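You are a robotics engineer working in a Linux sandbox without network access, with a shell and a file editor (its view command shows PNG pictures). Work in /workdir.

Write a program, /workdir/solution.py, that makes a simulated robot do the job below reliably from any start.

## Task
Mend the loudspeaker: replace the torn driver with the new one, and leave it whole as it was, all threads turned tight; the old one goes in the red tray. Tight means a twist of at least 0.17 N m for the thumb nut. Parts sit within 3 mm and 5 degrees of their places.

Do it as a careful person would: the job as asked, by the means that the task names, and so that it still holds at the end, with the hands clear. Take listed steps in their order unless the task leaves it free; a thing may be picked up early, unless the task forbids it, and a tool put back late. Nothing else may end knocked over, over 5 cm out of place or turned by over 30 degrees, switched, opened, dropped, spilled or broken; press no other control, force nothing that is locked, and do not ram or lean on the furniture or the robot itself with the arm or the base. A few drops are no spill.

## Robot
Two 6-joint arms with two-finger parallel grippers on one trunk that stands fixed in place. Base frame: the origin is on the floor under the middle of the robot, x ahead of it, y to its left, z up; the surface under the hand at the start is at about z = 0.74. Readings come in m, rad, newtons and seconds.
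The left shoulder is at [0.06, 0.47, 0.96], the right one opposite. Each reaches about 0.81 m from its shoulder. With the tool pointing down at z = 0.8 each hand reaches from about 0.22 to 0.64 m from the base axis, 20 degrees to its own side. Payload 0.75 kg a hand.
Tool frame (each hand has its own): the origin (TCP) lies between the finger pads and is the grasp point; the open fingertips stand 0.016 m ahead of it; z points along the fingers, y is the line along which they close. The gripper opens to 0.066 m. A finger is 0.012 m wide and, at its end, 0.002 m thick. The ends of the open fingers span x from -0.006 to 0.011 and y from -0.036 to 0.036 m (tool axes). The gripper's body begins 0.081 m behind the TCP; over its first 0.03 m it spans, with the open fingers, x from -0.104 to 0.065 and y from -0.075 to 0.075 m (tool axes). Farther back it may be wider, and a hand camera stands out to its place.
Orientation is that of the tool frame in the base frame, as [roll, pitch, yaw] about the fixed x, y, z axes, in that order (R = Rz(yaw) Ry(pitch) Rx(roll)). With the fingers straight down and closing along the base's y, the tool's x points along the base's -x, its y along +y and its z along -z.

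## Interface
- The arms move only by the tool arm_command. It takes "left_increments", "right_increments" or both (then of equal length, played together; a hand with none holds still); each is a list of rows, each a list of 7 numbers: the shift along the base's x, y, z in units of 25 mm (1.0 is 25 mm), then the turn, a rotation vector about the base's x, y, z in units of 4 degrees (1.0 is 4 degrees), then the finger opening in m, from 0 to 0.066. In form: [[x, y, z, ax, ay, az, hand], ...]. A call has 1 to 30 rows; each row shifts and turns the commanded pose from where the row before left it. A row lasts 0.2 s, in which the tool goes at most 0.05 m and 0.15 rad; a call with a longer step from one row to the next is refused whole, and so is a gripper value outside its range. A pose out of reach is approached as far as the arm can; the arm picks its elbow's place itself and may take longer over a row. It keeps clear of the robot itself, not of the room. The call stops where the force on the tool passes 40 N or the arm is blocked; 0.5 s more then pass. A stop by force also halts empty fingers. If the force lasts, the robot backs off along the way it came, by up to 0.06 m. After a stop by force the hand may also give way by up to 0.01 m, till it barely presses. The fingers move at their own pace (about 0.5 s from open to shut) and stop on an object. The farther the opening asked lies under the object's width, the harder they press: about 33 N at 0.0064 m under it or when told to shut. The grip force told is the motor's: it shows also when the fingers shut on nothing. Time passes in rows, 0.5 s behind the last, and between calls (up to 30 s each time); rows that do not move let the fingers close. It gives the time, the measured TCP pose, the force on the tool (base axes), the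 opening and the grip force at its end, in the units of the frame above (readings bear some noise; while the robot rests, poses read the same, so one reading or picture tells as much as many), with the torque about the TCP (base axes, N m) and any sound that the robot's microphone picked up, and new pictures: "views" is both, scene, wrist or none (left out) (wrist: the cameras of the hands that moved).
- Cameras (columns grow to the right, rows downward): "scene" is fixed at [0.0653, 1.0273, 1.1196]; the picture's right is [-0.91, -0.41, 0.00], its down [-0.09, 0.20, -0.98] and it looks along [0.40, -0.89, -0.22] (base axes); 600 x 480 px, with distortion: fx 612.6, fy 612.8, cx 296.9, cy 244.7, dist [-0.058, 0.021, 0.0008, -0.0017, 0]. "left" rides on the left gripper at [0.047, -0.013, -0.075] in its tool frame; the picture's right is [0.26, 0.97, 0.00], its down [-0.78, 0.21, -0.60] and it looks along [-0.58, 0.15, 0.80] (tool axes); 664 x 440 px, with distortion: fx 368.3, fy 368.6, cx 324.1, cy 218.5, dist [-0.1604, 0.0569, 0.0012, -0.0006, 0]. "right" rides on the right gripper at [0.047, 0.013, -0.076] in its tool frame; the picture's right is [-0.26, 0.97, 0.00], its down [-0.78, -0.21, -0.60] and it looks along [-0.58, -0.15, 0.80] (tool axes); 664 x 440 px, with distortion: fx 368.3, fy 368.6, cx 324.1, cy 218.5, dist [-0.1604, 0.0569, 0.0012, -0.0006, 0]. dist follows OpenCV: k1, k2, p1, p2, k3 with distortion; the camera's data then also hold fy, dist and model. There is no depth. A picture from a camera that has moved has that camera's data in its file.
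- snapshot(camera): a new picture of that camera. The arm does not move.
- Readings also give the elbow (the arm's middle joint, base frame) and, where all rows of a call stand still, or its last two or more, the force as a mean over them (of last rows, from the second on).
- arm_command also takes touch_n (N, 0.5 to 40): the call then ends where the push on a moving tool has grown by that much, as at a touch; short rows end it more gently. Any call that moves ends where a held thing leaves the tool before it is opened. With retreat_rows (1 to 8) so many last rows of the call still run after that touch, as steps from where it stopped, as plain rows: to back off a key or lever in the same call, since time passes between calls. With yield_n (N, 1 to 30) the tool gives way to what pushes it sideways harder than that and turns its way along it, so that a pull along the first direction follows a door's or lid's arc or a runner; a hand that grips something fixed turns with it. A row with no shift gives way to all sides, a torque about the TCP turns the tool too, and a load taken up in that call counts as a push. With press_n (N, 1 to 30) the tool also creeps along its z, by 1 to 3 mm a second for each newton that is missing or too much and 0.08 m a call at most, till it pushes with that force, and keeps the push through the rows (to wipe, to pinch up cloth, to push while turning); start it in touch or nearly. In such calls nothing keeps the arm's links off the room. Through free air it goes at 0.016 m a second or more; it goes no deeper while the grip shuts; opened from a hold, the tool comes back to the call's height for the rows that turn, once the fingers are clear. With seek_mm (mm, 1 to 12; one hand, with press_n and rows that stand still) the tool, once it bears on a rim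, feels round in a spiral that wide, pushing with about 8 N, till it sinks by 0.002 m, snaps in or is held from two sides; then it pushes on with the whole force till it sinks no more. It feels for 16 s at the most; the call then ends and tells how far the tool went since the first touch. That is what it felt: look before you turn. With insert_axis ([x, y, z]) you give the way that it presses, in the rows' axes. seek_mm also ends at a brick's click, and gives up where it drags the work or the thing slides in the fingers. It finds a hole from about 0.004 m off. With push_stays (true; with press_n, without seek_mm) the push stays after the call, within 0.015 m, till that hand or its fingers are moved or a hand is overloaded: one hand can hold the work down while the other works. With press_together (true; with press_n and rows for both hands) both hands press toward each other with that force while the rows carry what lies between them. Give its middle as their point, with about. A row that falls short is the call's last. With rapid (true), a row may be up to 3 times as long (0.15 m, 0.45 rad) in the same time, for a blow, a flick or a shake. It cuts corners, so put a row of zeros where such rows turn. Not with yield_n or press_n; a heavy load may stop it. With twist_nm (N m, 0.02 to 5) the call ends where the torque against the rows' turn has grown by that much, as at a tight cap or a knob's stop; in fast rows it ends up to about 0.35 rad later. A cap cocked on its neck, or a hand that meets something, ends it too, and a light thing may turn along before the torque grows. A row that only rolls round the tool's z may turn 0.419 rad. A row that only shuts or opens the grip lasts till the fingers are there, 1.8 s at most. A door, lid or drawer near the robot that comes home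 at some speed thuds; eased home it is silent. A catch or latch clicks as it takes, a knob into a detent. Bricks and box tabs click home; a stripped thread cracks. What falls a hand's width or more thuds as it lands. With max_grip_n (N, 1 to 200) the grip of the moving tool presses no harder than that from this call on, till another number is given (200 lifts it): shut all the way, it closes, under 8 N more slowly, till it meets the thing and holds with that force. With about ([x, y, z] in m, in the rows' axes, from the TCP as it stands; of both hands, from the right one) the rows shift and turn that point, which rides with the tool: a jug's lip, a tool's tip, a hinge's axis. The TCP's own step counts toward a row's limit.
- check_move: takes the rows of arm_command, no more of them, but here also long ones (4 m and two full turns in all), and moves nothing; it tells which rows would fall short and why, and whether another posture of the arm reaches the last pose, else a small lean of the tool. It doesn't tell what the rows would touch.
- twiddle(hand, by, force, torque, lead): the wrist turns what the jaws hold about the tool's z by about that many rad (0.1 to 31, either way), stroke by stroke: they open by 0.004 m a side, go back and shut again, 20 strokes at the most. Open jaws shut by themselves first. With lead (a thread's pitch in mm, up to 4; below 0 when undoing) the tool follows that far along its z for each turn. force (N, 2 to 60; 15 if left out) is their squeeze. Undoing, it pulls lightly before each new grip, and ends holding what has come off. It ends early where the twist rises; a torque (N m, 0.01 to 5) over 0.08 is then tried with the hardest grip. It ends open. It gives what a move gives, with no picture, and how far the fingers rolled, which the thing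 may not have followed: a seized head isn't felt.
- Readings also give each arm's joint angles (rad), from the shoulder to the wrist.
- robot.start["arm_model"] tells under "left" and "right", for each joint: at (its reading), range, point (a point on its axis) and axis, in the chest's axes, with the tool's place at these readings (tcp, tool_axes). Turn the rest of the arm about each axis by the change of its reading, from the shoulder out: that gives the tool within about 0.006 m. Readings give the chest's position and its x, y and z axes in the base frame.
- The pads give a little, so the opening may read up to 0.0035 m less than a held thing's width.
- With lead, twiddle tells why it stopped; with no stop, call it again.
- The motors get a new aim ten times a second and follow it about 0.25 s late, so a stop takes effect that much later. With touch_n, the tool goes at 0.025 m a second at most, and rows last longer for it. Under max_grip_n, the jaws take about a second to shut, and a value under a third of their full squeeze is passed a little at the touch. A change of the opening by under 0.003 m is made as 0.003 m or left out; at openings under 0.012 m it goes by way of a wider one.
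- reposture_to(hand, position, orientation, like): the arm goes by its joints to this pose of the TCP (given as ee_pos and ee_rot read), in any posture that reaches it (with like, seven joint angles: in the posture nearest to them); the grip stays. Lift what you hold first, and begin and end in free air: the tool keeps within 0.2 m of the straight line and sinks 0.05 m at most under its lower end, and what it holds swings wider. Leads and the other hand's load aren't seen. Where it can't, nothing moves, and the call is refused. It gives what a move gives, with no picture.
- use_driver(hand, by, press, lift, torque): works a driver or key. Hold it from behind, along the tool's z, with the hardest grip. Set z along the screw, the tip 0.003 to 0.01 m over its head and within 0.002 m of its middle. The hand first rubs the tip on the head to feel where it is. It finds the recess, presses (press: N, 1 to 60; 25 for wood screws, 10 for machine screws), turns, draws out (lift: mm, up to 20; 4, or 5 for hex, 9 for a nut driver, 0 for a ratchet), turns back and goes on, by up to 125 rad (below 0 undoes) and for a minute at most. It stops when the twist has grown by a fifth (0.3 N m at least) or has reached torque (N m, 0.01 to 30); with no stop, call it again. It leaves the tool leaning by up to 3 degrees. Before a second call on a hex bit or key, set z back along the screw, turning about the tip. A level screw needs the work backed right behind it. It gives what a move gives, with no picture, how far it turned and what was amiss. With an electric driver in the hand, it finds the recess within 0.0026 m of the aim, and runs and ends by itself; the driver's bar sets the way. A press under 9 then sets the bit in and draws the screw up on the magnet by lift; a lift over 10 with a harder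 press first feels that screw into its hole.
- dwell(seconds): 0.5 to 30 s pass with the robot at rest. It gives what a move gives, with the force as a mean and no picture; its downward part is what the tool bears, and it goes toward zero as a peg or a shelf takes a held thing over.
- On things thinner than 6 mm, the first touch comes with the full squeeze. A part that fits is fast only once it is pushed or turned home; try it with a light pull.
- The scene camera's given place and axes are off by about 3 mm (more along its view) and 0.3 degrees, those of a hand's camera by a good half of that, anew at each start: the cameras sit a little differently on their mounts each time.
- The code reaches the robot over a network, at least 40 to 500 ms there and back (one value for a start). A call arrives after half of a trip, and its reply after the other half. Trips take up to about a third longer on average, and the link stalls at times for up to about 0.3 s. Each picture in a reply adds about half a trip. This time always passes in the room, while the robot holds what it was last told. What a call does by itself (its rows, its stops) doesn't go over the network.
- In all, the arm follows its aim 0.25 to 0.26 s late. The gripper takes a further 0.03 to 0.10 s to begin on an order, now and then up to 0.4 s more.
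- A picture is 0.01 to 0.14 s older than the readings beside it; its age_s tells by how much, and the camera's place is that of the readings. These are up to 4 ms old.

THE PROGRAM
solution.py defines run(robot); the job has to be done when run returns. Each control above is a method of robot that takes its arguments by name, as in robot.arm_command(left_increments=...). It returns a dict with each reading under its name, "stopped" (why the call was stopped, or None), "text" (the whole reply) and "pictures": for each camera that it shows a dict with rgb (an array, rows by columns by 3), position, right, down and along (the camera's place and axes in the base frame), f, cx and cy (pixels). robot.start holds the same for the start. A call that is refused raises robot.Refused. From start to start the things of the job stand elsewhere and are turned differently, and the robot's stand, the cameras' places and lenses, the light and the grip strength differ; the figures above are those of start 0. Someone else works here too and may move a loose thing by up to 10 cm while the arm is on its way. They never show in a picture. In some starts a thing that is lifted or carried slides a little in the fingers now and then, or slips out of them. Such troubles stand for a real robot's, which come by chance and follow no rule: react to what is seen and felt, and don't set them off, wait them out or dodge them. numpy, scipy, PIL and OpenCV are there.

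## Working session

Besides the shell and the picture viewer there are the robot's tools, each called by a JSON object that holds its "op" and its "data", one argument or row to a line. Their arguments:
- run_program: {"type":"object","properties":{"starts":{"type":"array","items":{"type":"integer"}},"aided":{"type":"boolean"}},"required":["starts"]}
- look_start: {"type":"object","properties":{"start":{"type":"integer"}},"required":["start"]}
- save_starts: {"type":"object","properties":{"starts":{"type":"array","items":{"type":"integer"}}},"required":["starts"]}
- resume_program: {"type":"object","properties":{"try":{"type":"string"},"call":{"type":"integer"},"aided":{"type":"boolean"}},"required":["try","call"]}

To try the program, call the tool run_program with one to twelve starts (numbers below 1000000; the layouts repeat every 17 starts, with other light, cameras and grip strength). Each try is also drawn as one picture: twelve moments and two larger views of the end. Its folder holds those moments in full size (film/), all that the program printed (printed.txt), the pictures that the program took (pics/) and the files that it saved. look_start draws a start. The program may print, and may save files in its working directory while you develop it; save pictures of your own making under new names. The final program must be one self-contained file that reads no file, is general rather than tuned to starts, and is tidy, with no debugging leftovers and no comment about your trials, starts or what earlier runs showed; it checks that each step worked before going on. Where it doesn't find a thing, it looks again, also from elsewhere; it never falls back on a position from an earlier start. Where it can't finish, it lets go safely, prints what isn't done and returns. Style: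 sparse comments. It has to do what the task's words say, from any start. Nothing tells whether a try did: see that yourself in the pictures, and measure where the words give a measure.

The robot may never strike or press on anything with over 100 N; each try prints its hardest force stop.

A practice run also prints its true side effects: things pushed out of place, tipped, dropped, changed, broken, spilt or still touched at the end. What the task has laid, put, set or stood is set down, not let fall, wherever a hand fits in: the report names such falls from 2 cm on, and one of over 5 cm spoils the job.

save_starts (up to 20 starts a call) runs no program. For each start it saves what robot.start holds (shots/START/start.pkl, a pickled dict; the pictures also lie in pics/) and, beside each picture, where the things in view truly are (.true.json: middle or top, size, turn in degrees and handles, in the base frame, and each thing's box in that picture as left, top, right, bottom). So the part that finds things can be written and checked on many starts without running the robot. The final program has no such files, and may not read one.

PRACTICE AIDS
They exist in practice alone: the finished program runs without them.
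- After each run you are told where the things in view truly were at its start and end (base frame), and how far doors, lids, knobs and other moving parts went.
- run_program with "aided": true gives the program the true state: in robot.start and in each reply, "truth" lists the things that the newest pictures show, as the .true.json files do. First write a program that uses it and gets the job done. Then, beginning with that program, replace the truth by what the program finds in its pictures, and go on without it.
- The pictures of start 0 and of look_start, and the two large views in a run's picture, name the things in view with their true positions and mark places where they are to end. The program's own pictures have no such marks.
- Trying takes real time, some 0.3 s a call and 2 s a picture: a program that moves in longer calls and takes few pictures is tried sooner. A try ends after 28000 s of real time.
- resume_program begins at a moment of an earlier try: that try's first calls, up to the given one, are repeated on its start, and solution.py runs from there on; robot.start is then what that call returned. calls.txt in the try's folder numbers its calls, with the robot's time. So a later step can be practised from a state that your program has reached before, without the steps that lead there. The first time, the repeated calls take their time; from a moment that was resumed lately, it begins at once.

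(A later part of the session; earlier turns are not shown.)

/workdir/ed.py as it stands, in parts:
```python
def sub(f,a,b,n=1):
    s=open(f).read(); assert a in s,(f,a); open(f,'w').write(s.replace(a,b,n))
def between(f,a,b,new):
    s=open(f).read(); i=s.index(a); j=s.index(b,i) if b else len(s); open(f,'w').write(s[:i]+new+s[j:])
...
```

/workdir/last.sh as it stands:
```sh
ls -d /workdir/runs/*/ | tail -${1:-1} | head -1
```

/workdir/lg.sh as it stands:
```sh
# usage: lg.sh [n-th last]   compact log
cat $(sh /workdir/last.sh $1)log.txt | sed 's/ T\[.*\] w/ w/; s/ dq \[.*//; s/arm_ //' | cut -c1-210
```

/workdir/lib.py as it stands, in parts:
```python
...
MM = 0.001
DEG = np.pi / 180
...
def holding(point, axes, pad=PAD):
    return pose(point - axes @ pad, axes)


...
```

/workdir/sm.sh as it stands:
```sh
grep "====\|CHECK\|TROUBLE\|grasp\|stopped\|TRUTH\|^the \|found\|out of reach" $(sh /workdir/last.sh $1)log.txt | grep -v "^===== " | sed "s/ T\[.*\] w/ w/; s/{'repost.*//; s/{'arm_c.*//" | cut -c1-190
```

```bash
cd /workdir && cat src/f_job.py
```

```text
# ---------------------------------------------------------------- the job

THREAD, PITCH = 6.3 * MM, 1 * MM
TIGHT = 0.26
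AROUND_NUT, NUT_GRIP = 36 * MM, 11 * MM
CLEAR = (STUD_TOP + 14) * MM
SPOTS = np.array([(-45, 68), (-70, 28), (38, 70), (69, 38)]) * MM


class Trouble(Exception):
    pass


class Job(Bench):

    def __init__(self, robot):
        super().__init__(robot)
        self.working = None

    def nearer_arm(self, part):
        place = (self.cabinet @ part.seat)[:3, 3]
        return min(self.arms, key=lambda arm: np.linalg.norm(place - arm.chain.shoulder) + 0.005 * arm.sign)

    def rest(self, arm):
        arm.reposture(pose((0.27, 0.40 * arm.sign, 1.02), pointing(-0.3 * arm.sign)))

    def use(self, arm):
        """Gets the other hand out of the way."""
        if self.working is not arm:
            self.rest(self.arms[self.arms[0] is arm])
        self.working = arm

    def travel(self, arm, target, opening=None):
        if not arm.aim_known:
            arm.reposture(shifted(arm.tool(), Z * 0.002))
        arm.move(target, opening, pace=0.035)
        if arm.stopped:
            raise Trouble(f"the {arm.side} hand was stopped: {arm.stopped}")

    # ------------------------------------------------------------ choosing a grasp

    def route(self, part, where, on):
        """The poses by which a part leaves that place."""
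        top = self.cabinet[2, 3] + CLEAR
        above = shifted(where, Z * (top - where[2, 3]))
        if part.foot and on == "studs":
            return [above, shifted(above, self.cabinet[:3, :3] @ [-0.035, 0, part.foot])]
        return [shifted(above, Z * part.foot)]

    def clearance(self, part, tool, opening):
        points = apply(tool, hand_points(opening))
        things = [(self.cabinet_shape, self.cabinet)]
        things += [(p.shape, self.place_of(p)) for p in self.parts if p is not part and not isinstance(p.on, Arm)]
        return min(shape.gap(apply(inv(where), points)) for shape, where in things)

    def best_end(self, arm, part, grasp, where, on, yaws):
        """The cost and the pose of the best of the ways in which a part may be turned at one end of a carry."""
        options = []
        for yaw in yaws:
            turned = where @ level((0, 0, 0), yaw)
            if all(arm.reaches(p @ grasp) for p in self.route(part, turned, on)):
                off = abs(wrap(heading_of(turned @ grasp) - arm.chain.azimuth(where[:3, 3])))
                options.append((3 * off ** 2, turned))
        best = np.inf, None
        for cost, turned in sorted(options, key=lambda option: option[0]):
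            if cost < best[0]:
                gap = self.clearance(part, turned @ grasp, part.width + 0.012)
                cost += 8 * max(6 - gap / MM, 0) if gap > 0 else np.inf
                best = min(best, (cost, turned), key=lambda option: option[0])
        return best

    def choose_grasp(self, arm, part, goal, on):
        """The tool's pose on the part, and the part's poses before and after."""
        place = self.place_of(part)
        source = level(place[:3, 3], yaw_of(place))
        any_way, two_ways = np.arange(0, 360, 15) * DEG, [0, np.pi]
        best = np.inf, None
        for lean in range(0, 48, 2):
            for heading in part.headings * -arm.sign if lean < best[0] else []:
                grasp = holding(part.hold, pointing(heading, lean * DEG))
                first = self.best_end(arm, part, grasp, source, part.on, any_way if part.round else two_ways)
                if lean + first[0] < best[0]:
                    last = self.best_end(arm, part, grasp, goal, on,
                                         two_ways if on == "studs" and not part.round else any_way)
                    cost = lean + first[0] + last[0] + (10 * abs(heading) if on == "studs" else 0)
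                    best = min(best, (cost, (grasp, first[1], last[1])), key=lambda option: option[0])
        if best[1] is None:
            raise Trouble(f"the {part.name} is out of the {arm.side} hand's reach")
        return best[1]

    # ------------------------------------------------------------ picking and placing

    def upright(self, part, yaw):
        """Where the part stands, counted as turned by about that yaw."""
        place = self.place_of(part)
        return level(place[:3, 3], yaw if part.round else yaw + wrap(yaw_of(place) - yaw, np.pi))

    def seize(self, arm, part, grasp, yaw):
        above = self.route(part, self.upright(part, yaw), part.on)[0]
        self.travel(arm, above @ grasp, part.width + 0.016)
        self.look(arm)
        if above[2, 3] - self.place_of(part)[2, 3] > 0.06:
            self.travel(arm, shifted(self.upright(part, yaw) @ grasp, Z * 0.035))
            self.look(arm)
        if not part.seen:
            raise Trouble(f"the {part.name} is not where it was")
        target = self.upright(part, yaw) @ grasp
        arm.settle(shifted(target, Z * (arm.tool()[2, 3] - target[2, 3])), PAD, (2, 2, 2, 2, 2, 10), tries=3)
        arm.opening = part.width + 0.012
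        arm.sink(target, short=1.5 * MM)
        arm.settle(target, PAD, (1.5, 1.5, 1.5, 1.3, 1.3, 2.5), tries=4)
        arm.grip(0.0)
        if not arm.holds(part):
            raise Trouble(f"the fingers missed the {part.name}")

    def pick(self, arm, part, grasp, yaw):
        self.seize(arm, part, grasp, yaw)
        on, source = part.on, self.upright(part, yaw)
        part.on, part.where = arm, inv(arm.tool()) @ source
        part.where[1, 3] -= apply(part.where, part.hold)[1]
        for number, where in enumerate(self.route(part, source, on)):
            arm.move(where @ grasp, pace=0.025 if number or on == "table" else 0.01)
            if number == 0:
                self.jostled()
                self.look(arm)
                self.check_held(arm, part)

    def slide_cabinet(self, shift):
        """Draws the cabinet along the table by the guard's handle."""
        guard, arm = self.guard, self.nearer_arm(self.guard)
        self.use(arm)
        grasp, source, _ = self.choose_grasp(arm, guard, shifted(self.place_of(guard), shift), "studs")
        self.seize(arm, guard, grasp, yaw_of(source))
        start, moved = arm.tool(), np.zeros(3)
        for _ in range(12):
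            if moved @ unit(shift) > np.linalg.norm(shift) - 2 * MM or moved[2] > 4 * MM or arm.stopped:
                break
            arm.rows([shifted(arm.aim, unit(shift) * step * MM) for step in (3, 6)])
            moved = (arm.tool() - start)[:3, 3]
        eased = arm.chain.at(arm.q + arm.sag)
        arm.rows([eased] * 3)
        arm.grip(guard.width + 0.016)
        self.calibration.set_cabinet(shifted(self.cabinet, moved * [1, 1, 0]), 5 * MM, 1 * MM, 4 * DEG)
        self.withdraw(arm, guard)

    def draw_closer(self):
        """Brings the nuts so near that a hand can turn them almost upright. Along a diagonal the cabinet doesn't tip."""
        for nut in self.nuts:
            arm = self.nearer_arm(nut)
            place, way = self.place_of(nut)[:3, 3] + Z * NUT_GRIP, unit(np.array([-1, arm.sign, 0]))
            if self.lean_for(arm, place) > 5 * DEG:
                distance = next((d for d in np.arange(36) * MM if self.lean_for(arm, place + d * way) <= 2 * DEG), 0.036)
                self.slide_cabinet(way * distance)

    def check_held(self, arm, part):
        if not arm.holds(part) or not part.seen:
            raise Trouble(f"the {part.name} has left the fingers")

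    def bring(self, arm, part, goal, on):
        for where in self.route(part, goal, on)[::-1]:
            self.travel(arm, self.tool_for(part, where))
        self.look(arm)
        self.check_held(arm, part)

    def tool_for(self, part, where):
        """The tool's pose that puts the held part there. The turn of a round part about its axis doesn't count."""
        target = where @ inv(part.where)
        if part.round:
            target = where @ level((0, 0, 0), yaw_of(where) - heading_of(target)) @ inv(part.where)
        return target

    def let_go(self, arm, part, on):
        place = self.place_of(part)
        eased = shifted(arm.aim, Z * 0.003)
        arm.rows([eased] * 3, [0.0] + [part.width + 0.012] * 2)
        part.on, part.where = on, place if on == "table" else inv(self.cabinet) @ place
        self.jostled()

    def withdraw(self, arm, part):
        height = self.cabinet[2, 3] + CLEAR - self.place_of(part)[2, 3]
        if height > 0.07:
            arm.move(shifted(arm.tool(), Z * 0.04), pace=0.015)
            self.look(arm)
            arm.move(shifted(arm.tool(), Z * (height - 0.04)))
        else:
            arm.move(shifted(arm.tool(), Z * height), pace=0.012)
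            self.look(arm)
        if not part.seen:
            raise Trouble(f"the {part.name} did not stay where it was put")

    def set_down(self, arm, part, goal, on):
        """The goal is a function, as the cabinet's pose is corrected on the way."""
        self.bring(arm, part, goal(), on)
        if on == "table":
            self.travel(arm, shifted(self.tool_for(part, goal()), Z * 0.02))
        arm.sink(self.tool_for(part, goal()), part.where[:3, 3], 0.6 * MM if on == "baffle" else -3 * MM)
        self.let_go(arm, part, on)
        self.withdraw(arm, part)

    def height_of(self, part):
        """How high the highest of the part's holes is above the baffle."""
        return apply(inv(self.cabinet) @ self.place_of(part), part.holes)[:, 2].max()

    def slip_on(self, arm, part, yaw, end):
        """Puts a held part over the studs and lowers it to that height."""
        def at(height):
            return self.tool_for(part, level(apply(self.cabinet, np.r_[part.seat[:2, 3], height]), yaw))

        turns = (1.5, 1.5, 5) if part.round else (1, 1, 0.4)
        self.bring(arm, part, level(apply(self.cabinet, part.seat[:3, 3]), yaw), "studs")
        for _ in range(6):
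            point = part.where[:3, 3]
            arm.settle(at(CLEAR), point, (*turns, 2, 2, 5), tries=3)
            arm.sink(at(STUD_TOP * MM), point, 6 * MM, (*turns, 1.2, 1.2, 1.5))
            self.look(arm)
            self.check_held(arm, part)
            point = part.where[:3, 3]
            arm.settle(shifted(at(STUD_TOP * MM), arm.rise()[1] * 4 * MM), point, (*turns, 0.7, 0.7, 3), tries=6)
            arm.sink(at(STUD_TOP * MM), point, -4 * MM, (*turns, 0.9, 0.9, 1.5))
            self.jostled()
            self.look(arm)
            if self.height_of(part) < (STUD_TOP - 2.5) * MM:
                break
            arm.move(at(CLEAR), pace=0.01)
            self.look(arm)
        else:
            raise Trouble(f"the {part.name} would not go over the studs")
        arm.sink(at(end), part.where[:3, 3], 0.6 * MM, None)

    def find_again(self, arm, part, origin):
        last = self.place_of(part)
        part.on, part.where = "lost", last
        view = holding(np.r_[last[:2, 3], self.cabinet[2, 3] + 0.09], pointing(arm.chain.azimuth(last[:3, 3]), 0.3))
        arm.grip(OPEN)
        self.travel(arm, shifted(view, -0.03 * turn(Z * heading_of(view)) @ X), OPEN)
        picture = arm.picture()
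        self.look(arm, picture)
        guesses = [("baffle", level([*last[:2, 3], self.cabinet[2, 3] + part.foot]), spread(0.3, 1, 12, 0.3)),
                   (*origin, spread(0.3, 3, 2, 0.3))]
        found = [(*self.seek(arm, picture, part, where, doubt), on) for on, where, doubt in guesses]
        sought, share, where, on = max(found, key=lambda f: f[1])
        print("found", [(f[0], f[1], f[2][:3, 3], f[3]) for f in found])
        if share < 0.45:
            raise Trouble(f"the {part.name} is lost")
        part.on, part.where = on, where if on == "table" else inv(self.cabinet) @ where

    def carry(self, arm, part, on, place):
        for _ in range(4):
            origin = part.on, self.place_of(part)
            try:
                return self.try_carry(arm, part, on, place)
            except Trouble as trouble:
                print(trouble)
                if part.on is arm and arm.width > 0.005:
                    raise
                self.find_again(arm, part, origin)
        raise Trouble(f"the {part.name} could not be moved")

    def try_carry(self, arm, part, on, place):
        """Takes a part to a place, given in the cabinet's frame unless it is on the table."""
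        self.use(arm)
        frame = (lambda: np.eye(4)) if on == "table" else (lambda: self.cabinet)
        grasp, source, goal = self.choose_grasp(arm, part, frame() @ place, on)
        self.pick(arm, part, grasp, yaw_of(source))
        if on == "studs":
            yaw = yaw_of(goal)
            self.slip_on(arm, part, yaw, place[2, 3])
            self.let_go(arm, part, on)
            if part not in self.nuts:
                self.withdraw(arm, part)
        else:
            self.set_down(arm, part, lambda: level((frame() @ place)[:3, 3], yaw_of(goal)), on)

    # ------------------------------------------------------------ the nuts

    def lean_for(self, arm, place):
        heading = arm.chain.azimuth(place)
        return next((a for a in np.arange(40) * DEG if arm.reaches(holding(place, pointing(heading, a), ON_AXIS))), np.inf)

    def on_nut(self, arm, nut, angle, above=0.0):
        """The tool's pose round the nut at an angle of the stroke, clockwise from the middle."""
        centre = self.place_of(nut)[:3, 3] + Z * NUT_GRIP
        heading, lean = arm.chain.azimuth(centre), self.lean_for(arm, centre)
        if lean > 11 * DEG:
            raise Trouble(f"the {nut.name} is out of reach")
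        target = holding(centre + Z * above, pointing(heading, lean) @ turn(Z * angle), ON_AXIS)
        return shifted(target, -turn(Z * heading) @ X * above * 0.4)

    def reach_nut(self, arm, nut):
        self.use(arm)
        self.travel(arm, self.on_nut(arm, nut, 0, 0.05), 0.04)
        self.look(arm)
        self.travel(arm, self.on_nut(arm, nut, 0, 0.018))
        self.watch(arm, nut)
        arm.move(self.on_nut(arm, nut, 0), pace=0.01)

    def centre_on(self, arm, nut, point=ON_AXIS):
        target = self.on_nut(arm, nut, 0)
        target = target @ level((0, 0, 0), yaw_of(inv(target) @ arm.tool())) @ pose(ON_AXIS - point)
        arm.settle(target, point, (2, 2, 5, 1.4, 1.4, 3), tries=4)

    def wind_to(self, arm, angle):
        if abs(angle - arm.q[5]) > 0.15:
            arm.rows(arm.rolled(angle - arm.q[5]))

    def stroke(self, arm, nut, way, **options):
        """Grips, turns, opens and turns back. Tells whether it was stopped on the way."""
        self.wind_to(arm, -2.85 * way)
        self.centre_on(arm, nut)
        there = arm.rolled(5.7 * way)
        back = arm.rolled(-5.7 * way, start=there[-1])
        arm.rows([arm.aim] + there + there[-1:] + back,
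                 [nut.width - 4 * MM] * (1 + len(there)) + [AROUND_NUT] * (1 + len(back)), **options)
        stopped = bool(arm.stopped)
        turns = (arm.q[5] * way + 2.85) / (2 * np.pi) if stopped else 0.87
        nut.where[2, 3] = np.clip(nut.where[2, 3] - way * turns * PITCH, nut.seat[2, 3], nut.seat[2, 3] + THREAD)
        self.jostled()
        if stopped:
            arm.grip(AROUND_NUT)
        return stopped

    def turns_from_seat(self, nut):
        return (nut.where[2, 3] - nut.seat[2, 3]) / PITCH

    def watch(self, arm, nut):
        self.look(arm)
        if not nut.seen:
            raise Trouble(f"the {nut.name} is not on its stud")

    def undo(self, arm, nut):
        self.reach_nut(arm, nut)
        for count in range(20):
            self.stroke(arm, nut, -1)
            if count % 2 == 0 or self.turns_from_seat(nut) > 5.5:
                self.watch(arm, nut)
            if self.turns_from_seat(nut) > THREAD / PITCH - 0.6:
                self.stroke(arm, nut, -1)
                return self.wind_to(arm, 0)
        raise Trouble(f"the {nut.name} would not come off")

    def tighten(self, arm, nut):
        """Turns slowly with the hardest grip. Tells whether the full twist was reached."""
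        self.wind_to(arm, -0.5)
        self.watch(arm, nut)
        self.centre_on(arm, nut, (ON_AXIS + PAD) / 2)
        arm.grip(0.0)
        twists = [0.0]
        while np.mean(twists[-2:]) < TIGHT and len(twists) < 16 and arm.holds(nut):
            arm.rows(arm.rolled(0.14 if twists[-1] < 0.13 else 0.06 if twists[-1] < TIGHT else 0.01))
            twists.append(-arm.torque @ arm.read[:3, 2])
        arm.grip(AROUND_NUT)
        self.jostled()
        return np.mean(twists[-2:]) >= TIGHT

    def do_up(self, arm, nut):
        for count in range(20):
            stopped = self.stroke(arm, nut, 1, twist_nm=0.12)
            if count % 2 == 0 or stopped:
                self.watch(arm, nut)
            left = self.turns_from_seat(nut)
            if (left < 0.6 and stopped or left < 0.1) and self.tighten(arm, nut):
                return arm.move(shifted(arm.tool(), Z * 0.04), pace=0.012)
        raise Trouble(f"the {nut.name} would not turn tight")
```

```bash
cd /workdir && cat seq.py harness.py ed.py build.py
```

```text
from harness import *
def steps(rec,b):
    L,R=b.arms; arm=b.__dict__.setdefault('_arm',{p:b.nearer_arm(p) for p in b.nuts+b.sleeves})
    one=arm[b.nuts[0]] is arm[b.nuts[1]]
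    def spot(p):
        a=arm[p]; k=(p in b.sleeves)
        if one: k=2*k+(np.sign(p.seat[1,3])!=a.sign)
        return pose([*(SPOTS[int(k)]*[1,a.sign]),0])
    def real(name): rec.snapshot(camera='scene'); return truth(rec,name)
    garm=b.__dict__.setdefault('_g',L if b.cabinet[1,3]>.02 else R)
    def guard_off():
        c=b.cabinet[:3,3]; b.carry(garm,b.guard,'table',pose((min(c[0]-.04,.45),c[1]+(.55 if garm is L else -.47),.74)))
    def torn():
        b.carry(L,b.torn,'table',pose((*real('red tray')['centre'][:2],.745+.048)))
    def new():
        t=real('new driver'); b.new.on,b.new.where='table',level((*t['centre'][:2],.788),(t['yaw']+90)*DEG)
        if b.new not in b.parts: b.parts.append(b.new)
        b.carry(R,b.new,'studs',b.new.seat)
    S=[('closer',b.draw_closer)]
    for i,n in enumerate(b.nuts): S+=[(f'undo{i}',lambda n=n:b.undo(arm[n],n)),(f'park{i}',lambda n=n:b.carry(arm[n],n,'baffle',spot(n)))]
    S+=[('guard_off',guard_off)]+[(f'sleeve_off{i}',lambda n=n:b.carry(arm[n],n,'baffle',spot(n))) for i,n in enumerate(b.sleeves)]
    S+=[('torn',torn),('new',new)]+[(f'sleeve_on{i}',lambda n=n:b.carry(arm[n],n,'studs',n.seat)) for i,n in list(enumerate(b.sleeves))[::-1]]
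    S+=[('guard_on',lambda:b.carry(garm,b.guard,'studs',b.guard.seat))]
    for i,n in list(enumerate(b.nuts))[::-1]: S+=[(f'nut_on{i}',lambda n=n:b.carry(arm[n],n,'studs',shifted(n.seat,Z*THREAD))),(f'tight{i}',lambda n=n:b.do_up(arm[n],n))]
    return S+[('end',lambda:[b.rest(a) for a in b.arms])]
def go(rec,b,after=None,until=None):
    S=steps(rec,b); names=[s[0] for s in S]
    for name,f in S[names.index(after)+1 if after else 0:names.index(until)+1 if until else None]:
        say('=====',name)
        try: f()
        except Trouble as t: say('TROUBLE',t); print('TROUBLE in',name,t); rec.show('nut','cab','sleeve','guard','driver'); return
        rec.show('cab',{'und':'nut','par':'nut','gua':'guard','sle':'sleeve','tor':'torn','new':'new'}.get(name[:3],'nut')); checkpoint(rec,b,name)
import sys, pickle, time, os
sys.path.insert(0,'/workdir')
import lib
from viz import *
LOG=open('log.txt','w')
def say(*a): print(*a,file=LOG,flush=True)
lib.print=say
class Rec:
    """records the replies; pictures go to PNG"""
    def __init__(s,robot): s.r=robot; s.start=robot.start; s.Refused=robot.Refused; s.n=0; s.wall={}; s.t0=time.time(); s.f=open('rec.pkl','wb'); s.dump('start',{},robot.start); s.truth=robot.start.get('truth',[])
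    def dump(s,name,k,r):
        r=dict(r); r['pictures']={c:dict(p,rgb=cv2.imencode('.png',p['rgb'])[1]) for c,p in r.get('pictures',{}).items()}
        pickle.dump((name,k,r),s.f); s.f.flush()
    def __getattr__(s,name):
        def call(**k):
            t0=time.time(); r=getattr(s.r,name)(**k); s.wall[name]=s.wall.get(name,0)+time.time()-t0; s.n+=1; s.dump(name,k,r); s.last=r
            if r.get('truth'): s.truth=r['truth']
            h=k.get('hand') or next((x[:-11] for x in k if x.endswith('_increments')),None)
            if h and name!='check_move':
                opt={a:b for a,b in k.items() if not a.endswith('increments') and a not in('views','hand','position','orientation','like')}
                rows=np.array(k.get(h+'_increments',[[0]*7])); d=rows.sum(0)
                extra=[l for l in r['text'].split('\n') if not l.startswith(('time_s','left_','right_','chest','left joints','right joints','truth'))]
                say(f"  #{s.n} t{r['time_s']:.0f} {name[:4]} {h[0]} n{len(rows)} d{(d[:3]*25).round(1)} r{np.linalg.norm(d[3:6])*4:.0f} {opt or ''} -> {(np.array(r[h+'_ee_pos'])*1000).round(1)} F{np.round(r.get(h+'_mean force',r[h+'_ft_force']),1)} T{r[h+'_ft_torque']} w{r[h+'_gripper_width']*1000:.1f} g{r[h+'_grasp_force']:.0f}",*extra)
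            return r
        return call
    def show(s,*names):
        for t in s.truth:
            if 'centre' in t and any(n in t['name'] for n in names): say('     TRUTH',t['name'],t['centre'],t['yaw'],t['tilt'])
def hook(rec):
    os.makedirs('ov',exist_ok=True); old=lib.Bench.look
    def look(self,arm,*a,**k):
        c0=inv(arm.camera())@self.cabinet; t=time.time()
        f=old(self,arm,*a,**k)
        cv2.imwrite(f'ov/{rec.n:04d}.jpg',overlay(f,scale=1.5))
        say(f'  look #{rec.n} {arm.side[0]} {time.time()-t:.1f}s cab {f.share("cabinet"):.2f}/{f.support["cabinet"][1]:.0f} jump',f6(inv(c0)@inv(arm.camera())@self.cabinet),' '.join(f'{p.name[0]}{p.name.split()[-1][0]}:{p.share:.2f}/{p.sought:.0f}' for p in self.parts if p.sought>0),*[f'\n      held {p.name} '+f6(p.where@pose(axes=DOWN))+' in cab '+f6(inv(self.cabinet)@self.place_of(p)) for p in self.parts if p.on is arm])
        return f
    lib.Bench.look=look
    oldg=lib.Job.choose_grasp
    def choose(self,arm,part,*a):
        t=time.time(); g,s,e=oldg(self,arm,part,*a)
        say(f'--- grasp {part.name} {arm.side} lean {tilt_of(g@pose(axes=DOWN))/DEG:.0f} rel {heading_of(g)/DEG:.0f} headings {heading_of(s@g)/DEG:.0f} {heading_of(e@g)/DEG:.0f} gaps',round(self.clearance(part,s@g,part.width+.012)/MM,1),round(self.clearance(part,e@g,part.width+.012)/MM,1),f'{time.time()-t:.1f}s')
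        return g,s,e
    lib.Job.choose_grasp=choose
    olds=lib.Arm.sink
    def sink(self,target,point=PAD,*a,**k):
        say('    sink from',(self.miss(target,point)[0]/MM).round(1)); r=olds(self,target,point,*a,**k); say('    sink',r,(self.miss(target,point)[0]/MM).round(1)); return r
    lib.Arm.sink=sink
    oldm=lib.Arm.move
    def move(self,target,*a,**k):
        q0=self.q; oldm(self,target,*a,**k); s,r=self.miss(target); A=turn(Z*self.chain.azimuth(target[:3,3]))
        say('      miss',(s@A/MM).round(1),(r@A/DEG).round(1),'dq',((self.q-q0)*1000).round(),'lag',((self.chain.solve(self.aim,self.q)-self.q)*1000).round(),'sag',(self.sag[[1,2,4]]*1000).round())
    lib.Arm.move=move
    oldc=lib.Arm.correct
    def correct(self,target,point,limits):
        q0=self.q; a0=self.chain.solve(self.aim,q0); e0=self.errors(target,point,[1]*6)[0]; oldc(self,target,point,limits); e=self.errors(target,point,[1]*6)[0]; a=self.chain.solve(self.aim,q0)
        say('      corr',e0.round(1),'>',e.round(1),'cmd',((a-a0)*1000).round(),'got',((self.q-q0)*1000).round(),'lag',((a-self.q)*1000).round())
    lib.Arm.correct=correct
def truth(rec,name): return [t for t in rec.truth if name in t['name'] and 'centre' in t][0]
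def checkpoint(rec,b,name):
    for o in [b]+b.arms: o.robot=None
    pickle.dump((rec.n,b),open(f'ck_{name}.pkl','wb'))
    for o in [b]+b.arms: o.robot=rec
    say(f'=== CHECKPOINT {name} at call {rec.n}, wall {time.time()-rec.t0:.0f}',{k:round(v) for k,v in rec.wall.items()})
def resume(robot,path):
    rec=Rec(robot); hook(rec); rec.n,b=pickle.load(open('/workdir/runs/'+path,'rb'))
    for o in [b]+b.arms: o.robot=rec
    for a in b.arms:
        if a.side+'_ee_pos' in robot.start: assert np.abs(a.read[:3,3]-robot.start[a.side+'_ee_pos']).max()<.004,('wrong call; want',rec.n)
    import types; new=Job(types.SimpleNamespace(start=pickle.load(open('/workdir/shots/0/start.pkl','rb')))); b.cabinet_shape=new.cabinet_shape
    for p,q in zip(b.nuts+b.sleeves+[b.guard,b.torn,b.new],new.nuts+new.sleeves+[new.guard,new.torn,new.new]):
        for k,v in vars(q).items():
            if k not in vars(p) or k in('shape','hold','width','foot','holes','headings'): setattr(p,k,v)
    for k,v in vars(new).items():
        if k not in vars(b): setattr(b,k,v)
    return rec,b
def begin(robot):
    rec=Rec(robot); hook(rec); b=Job(rec)
    c=truth(rec,'cabinet')
    b.calibration.set_cabinet(level((*c['centre'][:2],.85),(c['yaw']+90)*DEG),.0005,.0003,.003)
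    return rec,b
def sub(f,a,b,n=1):
    s=open(f).read(); assert a in s,(f,a); open(f,'w').write(s.replace(a,b,n))
def between(f,a,b,new):
    s=open(f).read(); i=s.index(a); j=s.index(b,i) if b else len(s); open(f,'w').write(s[:i]+new+s[j:])
A,B,C,D,E,J=['src/'+n for n in('a_geom.py','b_shapes.py','c_vision.py','d_arm.py','e_bench.py','f_job.py')]
import glob
def build():
    return ''.join(open(f).read() for f in sorted(glob.glob('/workdir/src/*.py')))
if __name__=='__main__':
    open('/workdir/lib.py','w').write(build())
```

```bash
cd /workdir && cat > v/e1.py <<'EOF'
import sys; sys.path.insert(0,'/workdir')
from ed import *
between(J,"    def slide_cabinet","    def check_held","")
sub(J,"if lean > 11 * DEG:","if lean > 17 * DEG:")
sub(J,"target = holding(centre + Z * above, pointing","target = holding(centre + Z * (above + 8 * MM * lean), pointing")
sub('seq.py',"S=[('closer',b.draw_closer)]","S=[]")
EOF
python3 v/e1.py && python3 build.py && cat solution.py
```

```text
import sys; sys.path.insert(0,'/workdir')
from seq import *
def run(robot):
    go(*begin(robot))
```

{"op": "run_program", "data": {
  "starts": [1,10],
  "aided": true
}}

```text
start 1: the program ran to its end; ended at 294 s after 166 calls; force stops 1, the hardest at 40 N; side effects: mo cabinet was pushed out of place; mo scrap was pushed out of place; mo torn is still touched; picture: runs/022_start1/film.png
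truly, at the start (base frame, m): new driver middle [0.432, -0.281, 0.774], turned -102.0 degrees; spacer sleeve middle [0.46, 0.017, 0.865], turned -90.0 degrees; spacer sleeve middle [0.46, -0.117, 0.865], turned -90.0 degrees; speaker guard middle [0.46, -0.05, 0.885], turned -90.0 degrees; thumb nut middle [0.46, 0.017, 0.888], turned -90.0 degrees; thumb nut middle [0.46, -0.117, 0.888], turned -90.0 degrees; torn driver middle [0.46, -0.05, 0.836], turned -90.0 degrees; red tray top [0.409, 0.248, 0.745], turned -99.0 degrees; loudspeaker cabinet middle [0.46, -0.05, 0.816], turned -90.0 degrees; red tray middle [0.409, 0.248, 0.754], turned -99.0 degrees
truly, at the end (base frame, m): new driver middle [0.432, -0.281, 0.774], turned -102.0 degrees; spacer sleeve middle [0.361, 0.168, 0.861], turned -117.0 degrees; spacer sleeve middle [0.348, 0.118, 0.861], turned -125.0 degrees; speaker guard middle [0.419, -0.518, 0.749], turned -105.0 degrees; thumb nut middle [0.413, 0.286, 0.752], turned -96.0 degrees; thumb nut middle [0.37, 0.068, 0.857], turned -131.0 degrees; torn driver middle [0.414, 0.243, 0.938], turned -100.0 degrees; red tray top [0.418, 0.298, 0.745], turned -99.0 degrees; red tray middle [0.418, 0.298, 0.754], turned -99.0 degrees; loudspeaker cabinet middle [0.421, 0.105, 0.816], turned -101.0 degrees; loudspeaker leaflet middle [0.714, 0.333, 0.873], turned -92.0 degrees; valve tray middle [0.425, 0.145, 0.579], turned -90.0 degrees
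TROUBLE in torn the torn driver has left the fingers

start 10: the program ran to its end; ended at 683 s after 430 calls; force stops 0; side effects: none; picture: runs/022_start10/film.png
truly, at the start (base frame, m): new driver middle [0.356, -0.221, 0.774], turned 81.0 degrees; spacer sleeve middle [0.41, 0.117, 0.865], turned -90.0 degrees; spacer sleeve middle [0.41, -0.017, 0.865], turned -90.0 degrees; speaker guard middle [0.41, 0.05, 0.885], turned -90.0 degrees; thumb nut middle [0.41, 0.117, 0.888], turned -90.0 degrees; thumb nut middle [0.41, -0.017, 0.888], turned -90.0 degrees; torn driver middle [0.41, 0.05, 0.836], turned -90.0 degrees; red tray top [0.389, 0.35, 0.745], turned -70.0 degrees; loudspeaker cabinet middle [0.41, 0.05, 0.816], turned -90.0 degrees; red tray middle [0.389, 0.35, 0.754], turned -70.0 degrees
truly, at the end (base frame, m): new driver middle [0.407, 0.049, 0.836], turned 89.0 degrees; spacer sleeve middle [0.407, 0.116, 0.865], turned -91.0 degrees; speaker guard middle [0.406, 0.05, 0.885], turned -91.0 degrees; thumb nut middle [0.408, 0.116, 0.888], turned -137.0 degrees; torn driver middle [0.393, 0.346, 0.779], turned -62.0 degrees; red tray middle [0.389, 0.35, 0.754], turned -70.0 degrees; loudspeaker leaflet middle [0.641, 0.491, 0.873], turned -88.0 degrees; loudspeaker cabinet middle [0.407, 0.049, 0.816], turned -91.0 degrees
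```

```bash
cd /workdir && sh sm.sh 2 | cut -c1-150 | tail -70; echo; sh sm.sh 1 | cut -c1-150 | tail -70
```

```text
     TRUTH thumb nut [0.46, 0.018, 0.894] -116.0 0
     TRUTH thumb nut [0.461, -0.116, 0.888] -89.0 0
     TRUTH loudspeaker cabinet [0.46, -0.049, 0.816] -89.0 0
=== CHECKPOINT undo0 at call 34, wall 124 
--- grasp left nut left lean 10 rel -0 headings -44 -59 gaps 8.1 2.1 0.6s
     TRUTH thumb nut [0.413, 0.021, 0.857] -131.0 0
     TRUTH thumb nut [0.461, -0.116, 0.888] -89.0 0
     TRUTH loudspeaker cabinet [0.46, -0.049, 0.816] -89.0 0
=== CHECKPOINT park0 at call 52, wall 157 
     TRUTH thumb nut [0.414, 0.021, 0.857] -131.0 0
     TRUTH thumb nut [0.461, -0.116, 0.894] -117.0 0
     TRUTH loudspeaker cabinet [0.46, -0.049, 0.816] -89.0 0
=== CHECKPOINT undo1 at call 79, wall 260 
--- grasp right nut right lean 0 rel -0 headings 46 46 gaps 8.7 3.0 1.0s
     TRUTH thumb nut [0.414, 0.021, 0.857] -131.0 0
     TRUTH thumb nut [0.414, -0.119, 0.857] -118.0 0
     TRUTH loudspeaker cabinet [0.46, -0.049, 0.816] -89.0 0
=== CHECKPOINT park1 at call 96, wall 285 
--- grasp guard right lean 6 rel -0 headings 1 -15 gaps 20.0 20.0 0.0s
     TRUTH speaker guard [0.419, -0.518, 0.749] -105.0 0
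=== CHECKPOINT guard_off at call 116, wall 321 
--- grasp left sleeve left lean 12 rel -0 headings -44 -59 gaps 5.9 5.9 0.1s
     TRUTH spacer sleeve [0.389, -0.021, 0.861] -104.0 0
     TRUTH spacer sleeve [0.461, -0.116, 0.865] -89.0 0
     TRUTH loudspeaker cabinet [0.46, -0.049, 0.816] -89.0 0
=== CHECKPOINT sleeve_off0 at call 134, wall 353 
--- grasp right sleeve right lean 0 rel -0 headings 46 46 gaps 6.9 7.0 0.0s
     TRUTH spacer sleeve [0.389, -0.021, 0.861] -104.0 0
     TRUTH spacer sleeve [0.39, -0.079, 0.861] -89.0 0
     TRUTH loudspeaker cabinet [0.46, -0.049, 0.816] -89.0 0
=== CHECKPOINT sleeve_off1 at call 152, wall 388 
--- grasp torn driver left lean 26 rel -30 headings -29 -30 gaps 10.5 20.0 0.0s
  #163 t290 arm_ l n4 d[-38.5   1.6  41. ] r1  -> [446.  -33.4 880.5] F[-4.7  5.4 -4.1] w20.3 g34 stops so far: 1, the hardest at 40 N stopped in row 
the torn driver has left the fingers
TROUBLE the torn driver has left the fingers
     TRUTH new driver [0.432, -0.281, 0.774] -102.0 0
     TRUTH spacer sleeve [0.361, 0.168, 0.861] -117.0 0
     TRUTH spacer sleeve [0.348, 0.118, 0.861] -125.0 0
     TRUTH speaker guard [0.419, -0.518, 0.749] -105.0 0
     TRUTH thumb nut [0.37, 0.068, 0.857] -131.0 0
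     TRUTH torn driver [0.414, 0.243, 0.938] -100.0 23
     TRUTH loudspeaker cabinet [0.421, 0.105, 0.816] -101.0 0

     TRUTH thumb nut [0.41, -0.016, 0.888] -90.0 0
     TRUTH loudspeaker cabinet [0.41, 0.051, 0.816] -90.0 0
=== CHECKPOINT park0 at call 44, wall 154 
     TRUTH thumb nut [0.364, 0.119, 0.857] -116.0 0
     TRUTH thumb nut [0.408, -0.018, 0.894] 179.0 0
     TRUTH loudspeaker cabinet [0.409, 0.049, 0.816] -91.0 0
=== CHECKPOINT undo1 at call 83, wall 277 
--- grasp right nut right lean 2 rel -0 headings 60 60 gaps 8.9 2.8 0.8s
     TRUTH thumb nut [0.364, 0.119, 0.857] -116.0 0
     TRUTH thumb nut [0.362, -0.021, 0.857] 180.0 0
     TRUTH loudspeaker cabinet [0.409, 0.049, 0.816] -91.0 0
=== CHECKPOINT park1 at call 101, wall 307 
--- grasp guard left lean 0 rel -0 headings 0 30 gaps 20.0 20.0 0.0s
     TRUTH speaker guard [0.372, 0.596, 0.749] -60.0 0
=== CHECKPOINT guard_off at call 121, wall 349 
--- grasp left sleeve left lean 0 rel -0 headings -46 -61 gaps 7.0 7.0 0.0s
     TRUTH spacer sleeve [0.337, 0.08, 0.861] -106.0 0
     TRUTH spacer sleeve [0.408, -0.018, 0.865] -91.0 0
     TRUTH loudspeaker cabinet [0.409, 0.049, 0.816] -91.0 0
=== CHECKPOINT sleeve_off0 at call 138, wall 384 
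--- grasp right sleeve right lean 2 rel -0 headings 60 60 gaps 6.7 6.8 0.0s
     TRUTH spacer sleeve [0.337, 0.08, 0.861] -106.0 0
     TRUTH spacer sleeve [0.339, 0.02, 0.861] -94.0 0
     TRUTH loudspeaker cabinet [0.409, 0.049, 0.816] -91.0 0
=== CHECKPOINT sleeve_off1 at call 157, wall 416 
--- grasp torn driver left lean 0 rel -50 headings -50 -20 gaps 18.9 20.0 0.0s
     TRUTH torn driver [0.393, 0.346, 0.779] -62.0 0
     TRUTH loudspeaker cabinet [0.409, 0.049, 0.816] -91.0 0
=== CHECKPOINT torn at call 183, wall 459 
--- grasp new driver right lean 18 rel 30 headings 21 30 gaps 20.0 9.6 0.2s
     TRUTH new driver [0.409, 0.049, 0.836] 89.0 0
     TRUTH loudspeaker cabinet [0.409, 0.049, 0.816] -91.0 0
=== CHECKPOINT new at call 215, wall 510 
--- grasp right sleeve right lean 2 rel -0 headings 59 59 gaps 6.8 6.5 0.0s
     TRUTH spacer sleeve [0.337, 0.08, 0.861] -106.0 0
     TRUTH spacer sleeve [0.407, -0.018, 0.865] -94.0 0
     TRUTH loudspeaker cabinet [0.409, 0.049, 0.816] -91.0 0
=== CHECKPOINT sleeve_on1 at call 241, wall 551 
--- grasp left sleeve left lean 0 rel -0 headings -61 -45 gaps 7.0 6.6 0.0s
     TRUTH spacer sleeve [0.409, 0.116, 0.865] -91.0 0
     TRUTH spacer sleeve [0.407, -0.018, 0.865] -94.0 0
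     TRUTH loudspeaker cabinet [0.409, 0.049, 0.816] -91.0 0
=== CHECKPOINT sleeve_on0 at call 269, wall 593 
--- grasp guard left lean 0 rel -0 headings 30 -0 gaps 20.0 20.0 0.0s
     TRUTH speaker guard [0.408, 0.049, 0.885] -91.0 0
     TRUTH loudspeaker cabinet [0.409, 0.049, 0.816] -91.0 0
=== CHECKPOINT guard_on at call 306, wall 654 
--- grasp right nut right lean 2 rel -0 headings 59 59 gaps 2.8 9.1 0.8s
     TRUTH thumb nut [0.364, 0.118, 0.857] -116.0 0
     TRUTH thumb nut [0.408, -0.018, 0.894] 180.0 0
     TRUTH loudspeaker cabinet [0.409, 0.049, 0.816] -91.0 0
=== CHECKPOINT nut_on1 at call 325, wall 686 
  #344 t550 arm_ r n30 d[0. 0. 0.] r0 {'twist_nm': 0.12} -> [405.7 -21.9 898.8] F[1.9 3.4 0.7] w35.6 g0 stopped in row 16 (right hand): the torque gre
     TRUTH thumb nut [0.364, 0.118, 0.857] -117.0 0
     TRUTH thumb nut [0.406, -0.02, 0.888] 152.0 0
     TRUTH loudspeaker cabinet [0.408, 0.047, 0.816] -92.0 0
=== CHECKPOINT tight1 at call 356, wall 772 
--- grasp left nut left lean 0 rel -0 headings -46 -46 gaps 3.0 9.1 0.9s
     TRUTH thumb nut [0.409, 0.115, 0.894] -117.0 0
     TRUTH thumb nut [0.406, -0.019, 0.888] 152.0 0
     TRUTH loudspeaker cabinet [0.408, 0.048, 0.816] -91.0 0
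=== CHECKPOINT nut_on0 at call 377, wall 805 
     TRUTH thumb nut [0.408, 0.116, 0.888] -137.0 0
     TRUTH thumb nut [0.406, -0.018, 0.888] 152.0 0
     TRUTH loudspeaker cabinet [0.407, 0.049, 0.816] -91.0 0
=== CHECKPOINT tight0 at call 428, wall 922 
     TRUTH thumb nut [0.408, 0.116, 0.888] -137.0 0
     TRUTH thumb nut [0.406, -0.018, 0.888] 152.0 0
     TRUTH loudspeaker cabinet [0.407, 0.049, 0.816] -91.0 0
=== CHECKPOINT end at call 430, wall 924 
```

View /workdir/runs/022_start10/film.png

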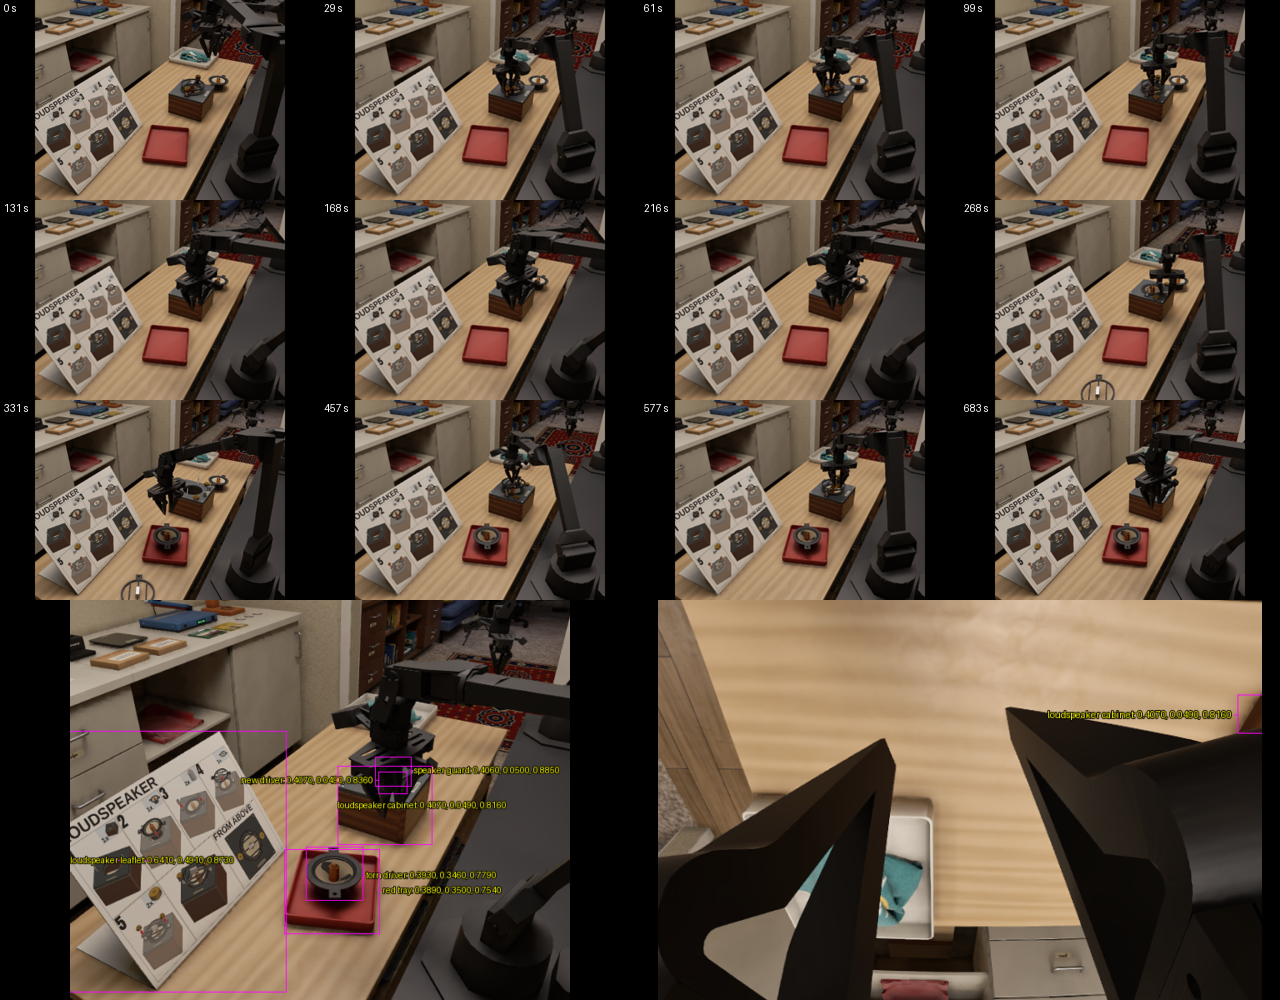

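```bash
cd /workdir && sh lg.sh 2 | sed -n '/===== torn/,$p' | cut -c1-230 | head -60; grep -n "#163" runs/022_start1/log.txt | cut -c1-600; ls runs/022_start1 runs/022_start10; cat runs/022_start10/printed.txt | head
```

```text
===== torn
  #154 t276 repo r n1 d[0 0 0] r0  -> [ 268.5 -395.7 1027. ] F[1.7 1.3 0.9] w26.8 g0
--- grasp torn driver left lean 26 rel -30 headings -29 -30 gaps 10.5 20.0 0.0s
  #155 t280 l n16 d[ 198.4 -443.1  -89.3] r27  -> [458.4 -45.8 921.3] F[-4.6  5.  -1.1] w35.7 g0
      miss [-0.3  1.  -0.7] [ 0.4  0.6 -0.1]
  look #156 l 1.7s cab 0.72/290 jump [ 0.04 -0.11  0.22 |  -1.02   0.80  -0.46] td:0.76/597
    sink from [ -0.4   1.6 -58. ]
  #157 t283 l n7 d[ -1.6   4.1 -60. ] r2  -> [458.  -43.  867.2] F[ 0.4 -0.7  0.7] w31.9 g0
      miss [1.2 0.1 4.9] [-0.3 -0.2  0.1]
  #158 t284 l n1 d[-0.2  0.2 -2.1] r0  -> [457.5 -42.6 862.8] F[-0.7  1.9  1.1] w31.9 g0
    sink True [ 1.  -0.9  0.8]
  #159 t285 l n1 d[ 1.2 -2.   1. ] r1  -> [457.5 -43.  861.3] F[-2.1  4.6  0.4] w31.9 g0
      corr [-0.3 -0.6  0.2  1.4  0.2  0.8] > [-0.1 -0.4 -0.3  1.   0.6  2.4] cmd [ -0.  -0.   0.  -0. -13.  -6.] got [ -0.   2.   1.  -0.  -4. -11.] lag [ -1.  -4. -21.  -2.   2.   3.]
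  #160 t286 l n2 d[0. 0. 0.] r0  -> [458.3 -43.6 861.4] F[-0.7  1.1  3.3] w20.3 g33
  #161 t288 l n9 d[ 0.3 -0.  78. ] r2  -> [455.3 -42.4 900.6] F[ 1.9 -2.5 -6.3] w20.3 g33
      miss [ 3.9  0.9 19.9] [-0.  -2.1 -0.2]
  look #162 l 1.7s cab 0.67/123 jump [-0.09 -0.08 -0.01 |  -1.07   1.65  -0.08] rn:0.82/90 td:0.61/795 
      held torn driver [-6.35 25.08 -28.99 |   2.04   0.00  12.31] in cab [ 1.41  1.10 -0.39 |  -0.84   0.46  39.16]
  #163 t290 l n4 d[-38.5   1.6  41. ] r1  -> [446.  -33.4 880.5] F[-4.7  5.4 -4.1] w20.3 g34 stops so far: 1, the hardest at 40 N stopped in row 4 (left hand): the force on the tool passed its limit at 40 N (th
      miss [ -2.8 -25.8  87.8] [ 0.1 -5.3 -2.2]
  #164 t291 repo l n1 d[0 0 0] r0  -> [445.8 -33.  881.1] F[-2.3  2.8 -4.9] w20.3 g32 stops so far: 1, the hardest at 40 N
  #165 t294 l n10 d[-43.3 289.1  74.6] r6  -> [404.4 250.7 964.4] F[ 2.8 -1.7 -4.9] w20.4 g33 heard: thud stops so far: 1, the hardest at 40 N
      miss [-2.2  0.4 -1.1] [ 0.1 -0.3 -0.3]
  look #166 l 2.0s cab 0.09/98 jump [-0.00  0.00  0.00 |   0.00   0.00   0.00] ln:0.14/31 td:0.40/745 
      held torn driver [-6.35 25.08 -28.99 |   2.04   0.00  12.31] in cab [ 0.10  0.30 -0.53 | -42.67 294.46 106.11]
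the torn driver has left the fingers
TROUBLE the torn driver has left the fingers
     TRUTH new driver [0.432, -0.281, 0.774] -102.0 0
     TRUTH spacer sleeve [0.361, 0.168, 0.861] -117.0 0
     TRUTH spacer sleeve [0.348, 0.118, 0.861] -125.0 0
     TRUTH speaker guard [0.419, -0.518, 0.749] -105.0 0
     TRUTH thumb nut [0.37, 0.068, 0.857] -131.0 0
     TRUTH torn driver [0.414, 0.243, 0.938] -100.0 23
     TRUTH loudspeaker cabinet [0.421, 0.105, 0.816] -101.0 0
309:  #163 t290 arm_ l n4 d[-38.5   1.6  41. ] r1  -> [446.  -33.4 880.5] F[-4.7  5.4 -4.1] T[0.02, 0.06, 0.06] w20.3 g34 stops so far: 1, the hardest at 40 N stopped in row 4 (left hand): the force on the tool passed its limit at 40 N (the readings are from after the stop); the commanded pose is now the measured one
runs/022_start1:
calls.txt
ck_guard_off.pkl
ck_park0.pkl
ck_park1.pkl
ck_sleeve_off0.pkl
ck_sleeve_off1.pkl
ck_undo0.pkl
ck_undo1.pkl
film
film.png
log.txt
ov
pics
printed.txt
rec.pkl
solution.py

runs/022_start10:
calls.txt
ck_end.pkl
ck_guard_off.pkl
ck_guard_on.pkl
ck_new.pkl
ck_nut_on0.pkl
ck_nut_on1.pkl
ck_park0.pkl
ck_park1.pkl
ck_sleeve_off0.pkl
ck_sleeve_off1.pkl
ck_sleeve_on0.pkl
ck_sleeve_on1.pkl
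ck_tight0.pkl
ck_tight1.pkl
ck_torn.pkl
ck_undo0.pkl
ck_undo1.pkl
film
film.png
log.txt
ov
pics
printed.txt
rec.pkl
solution.py
```

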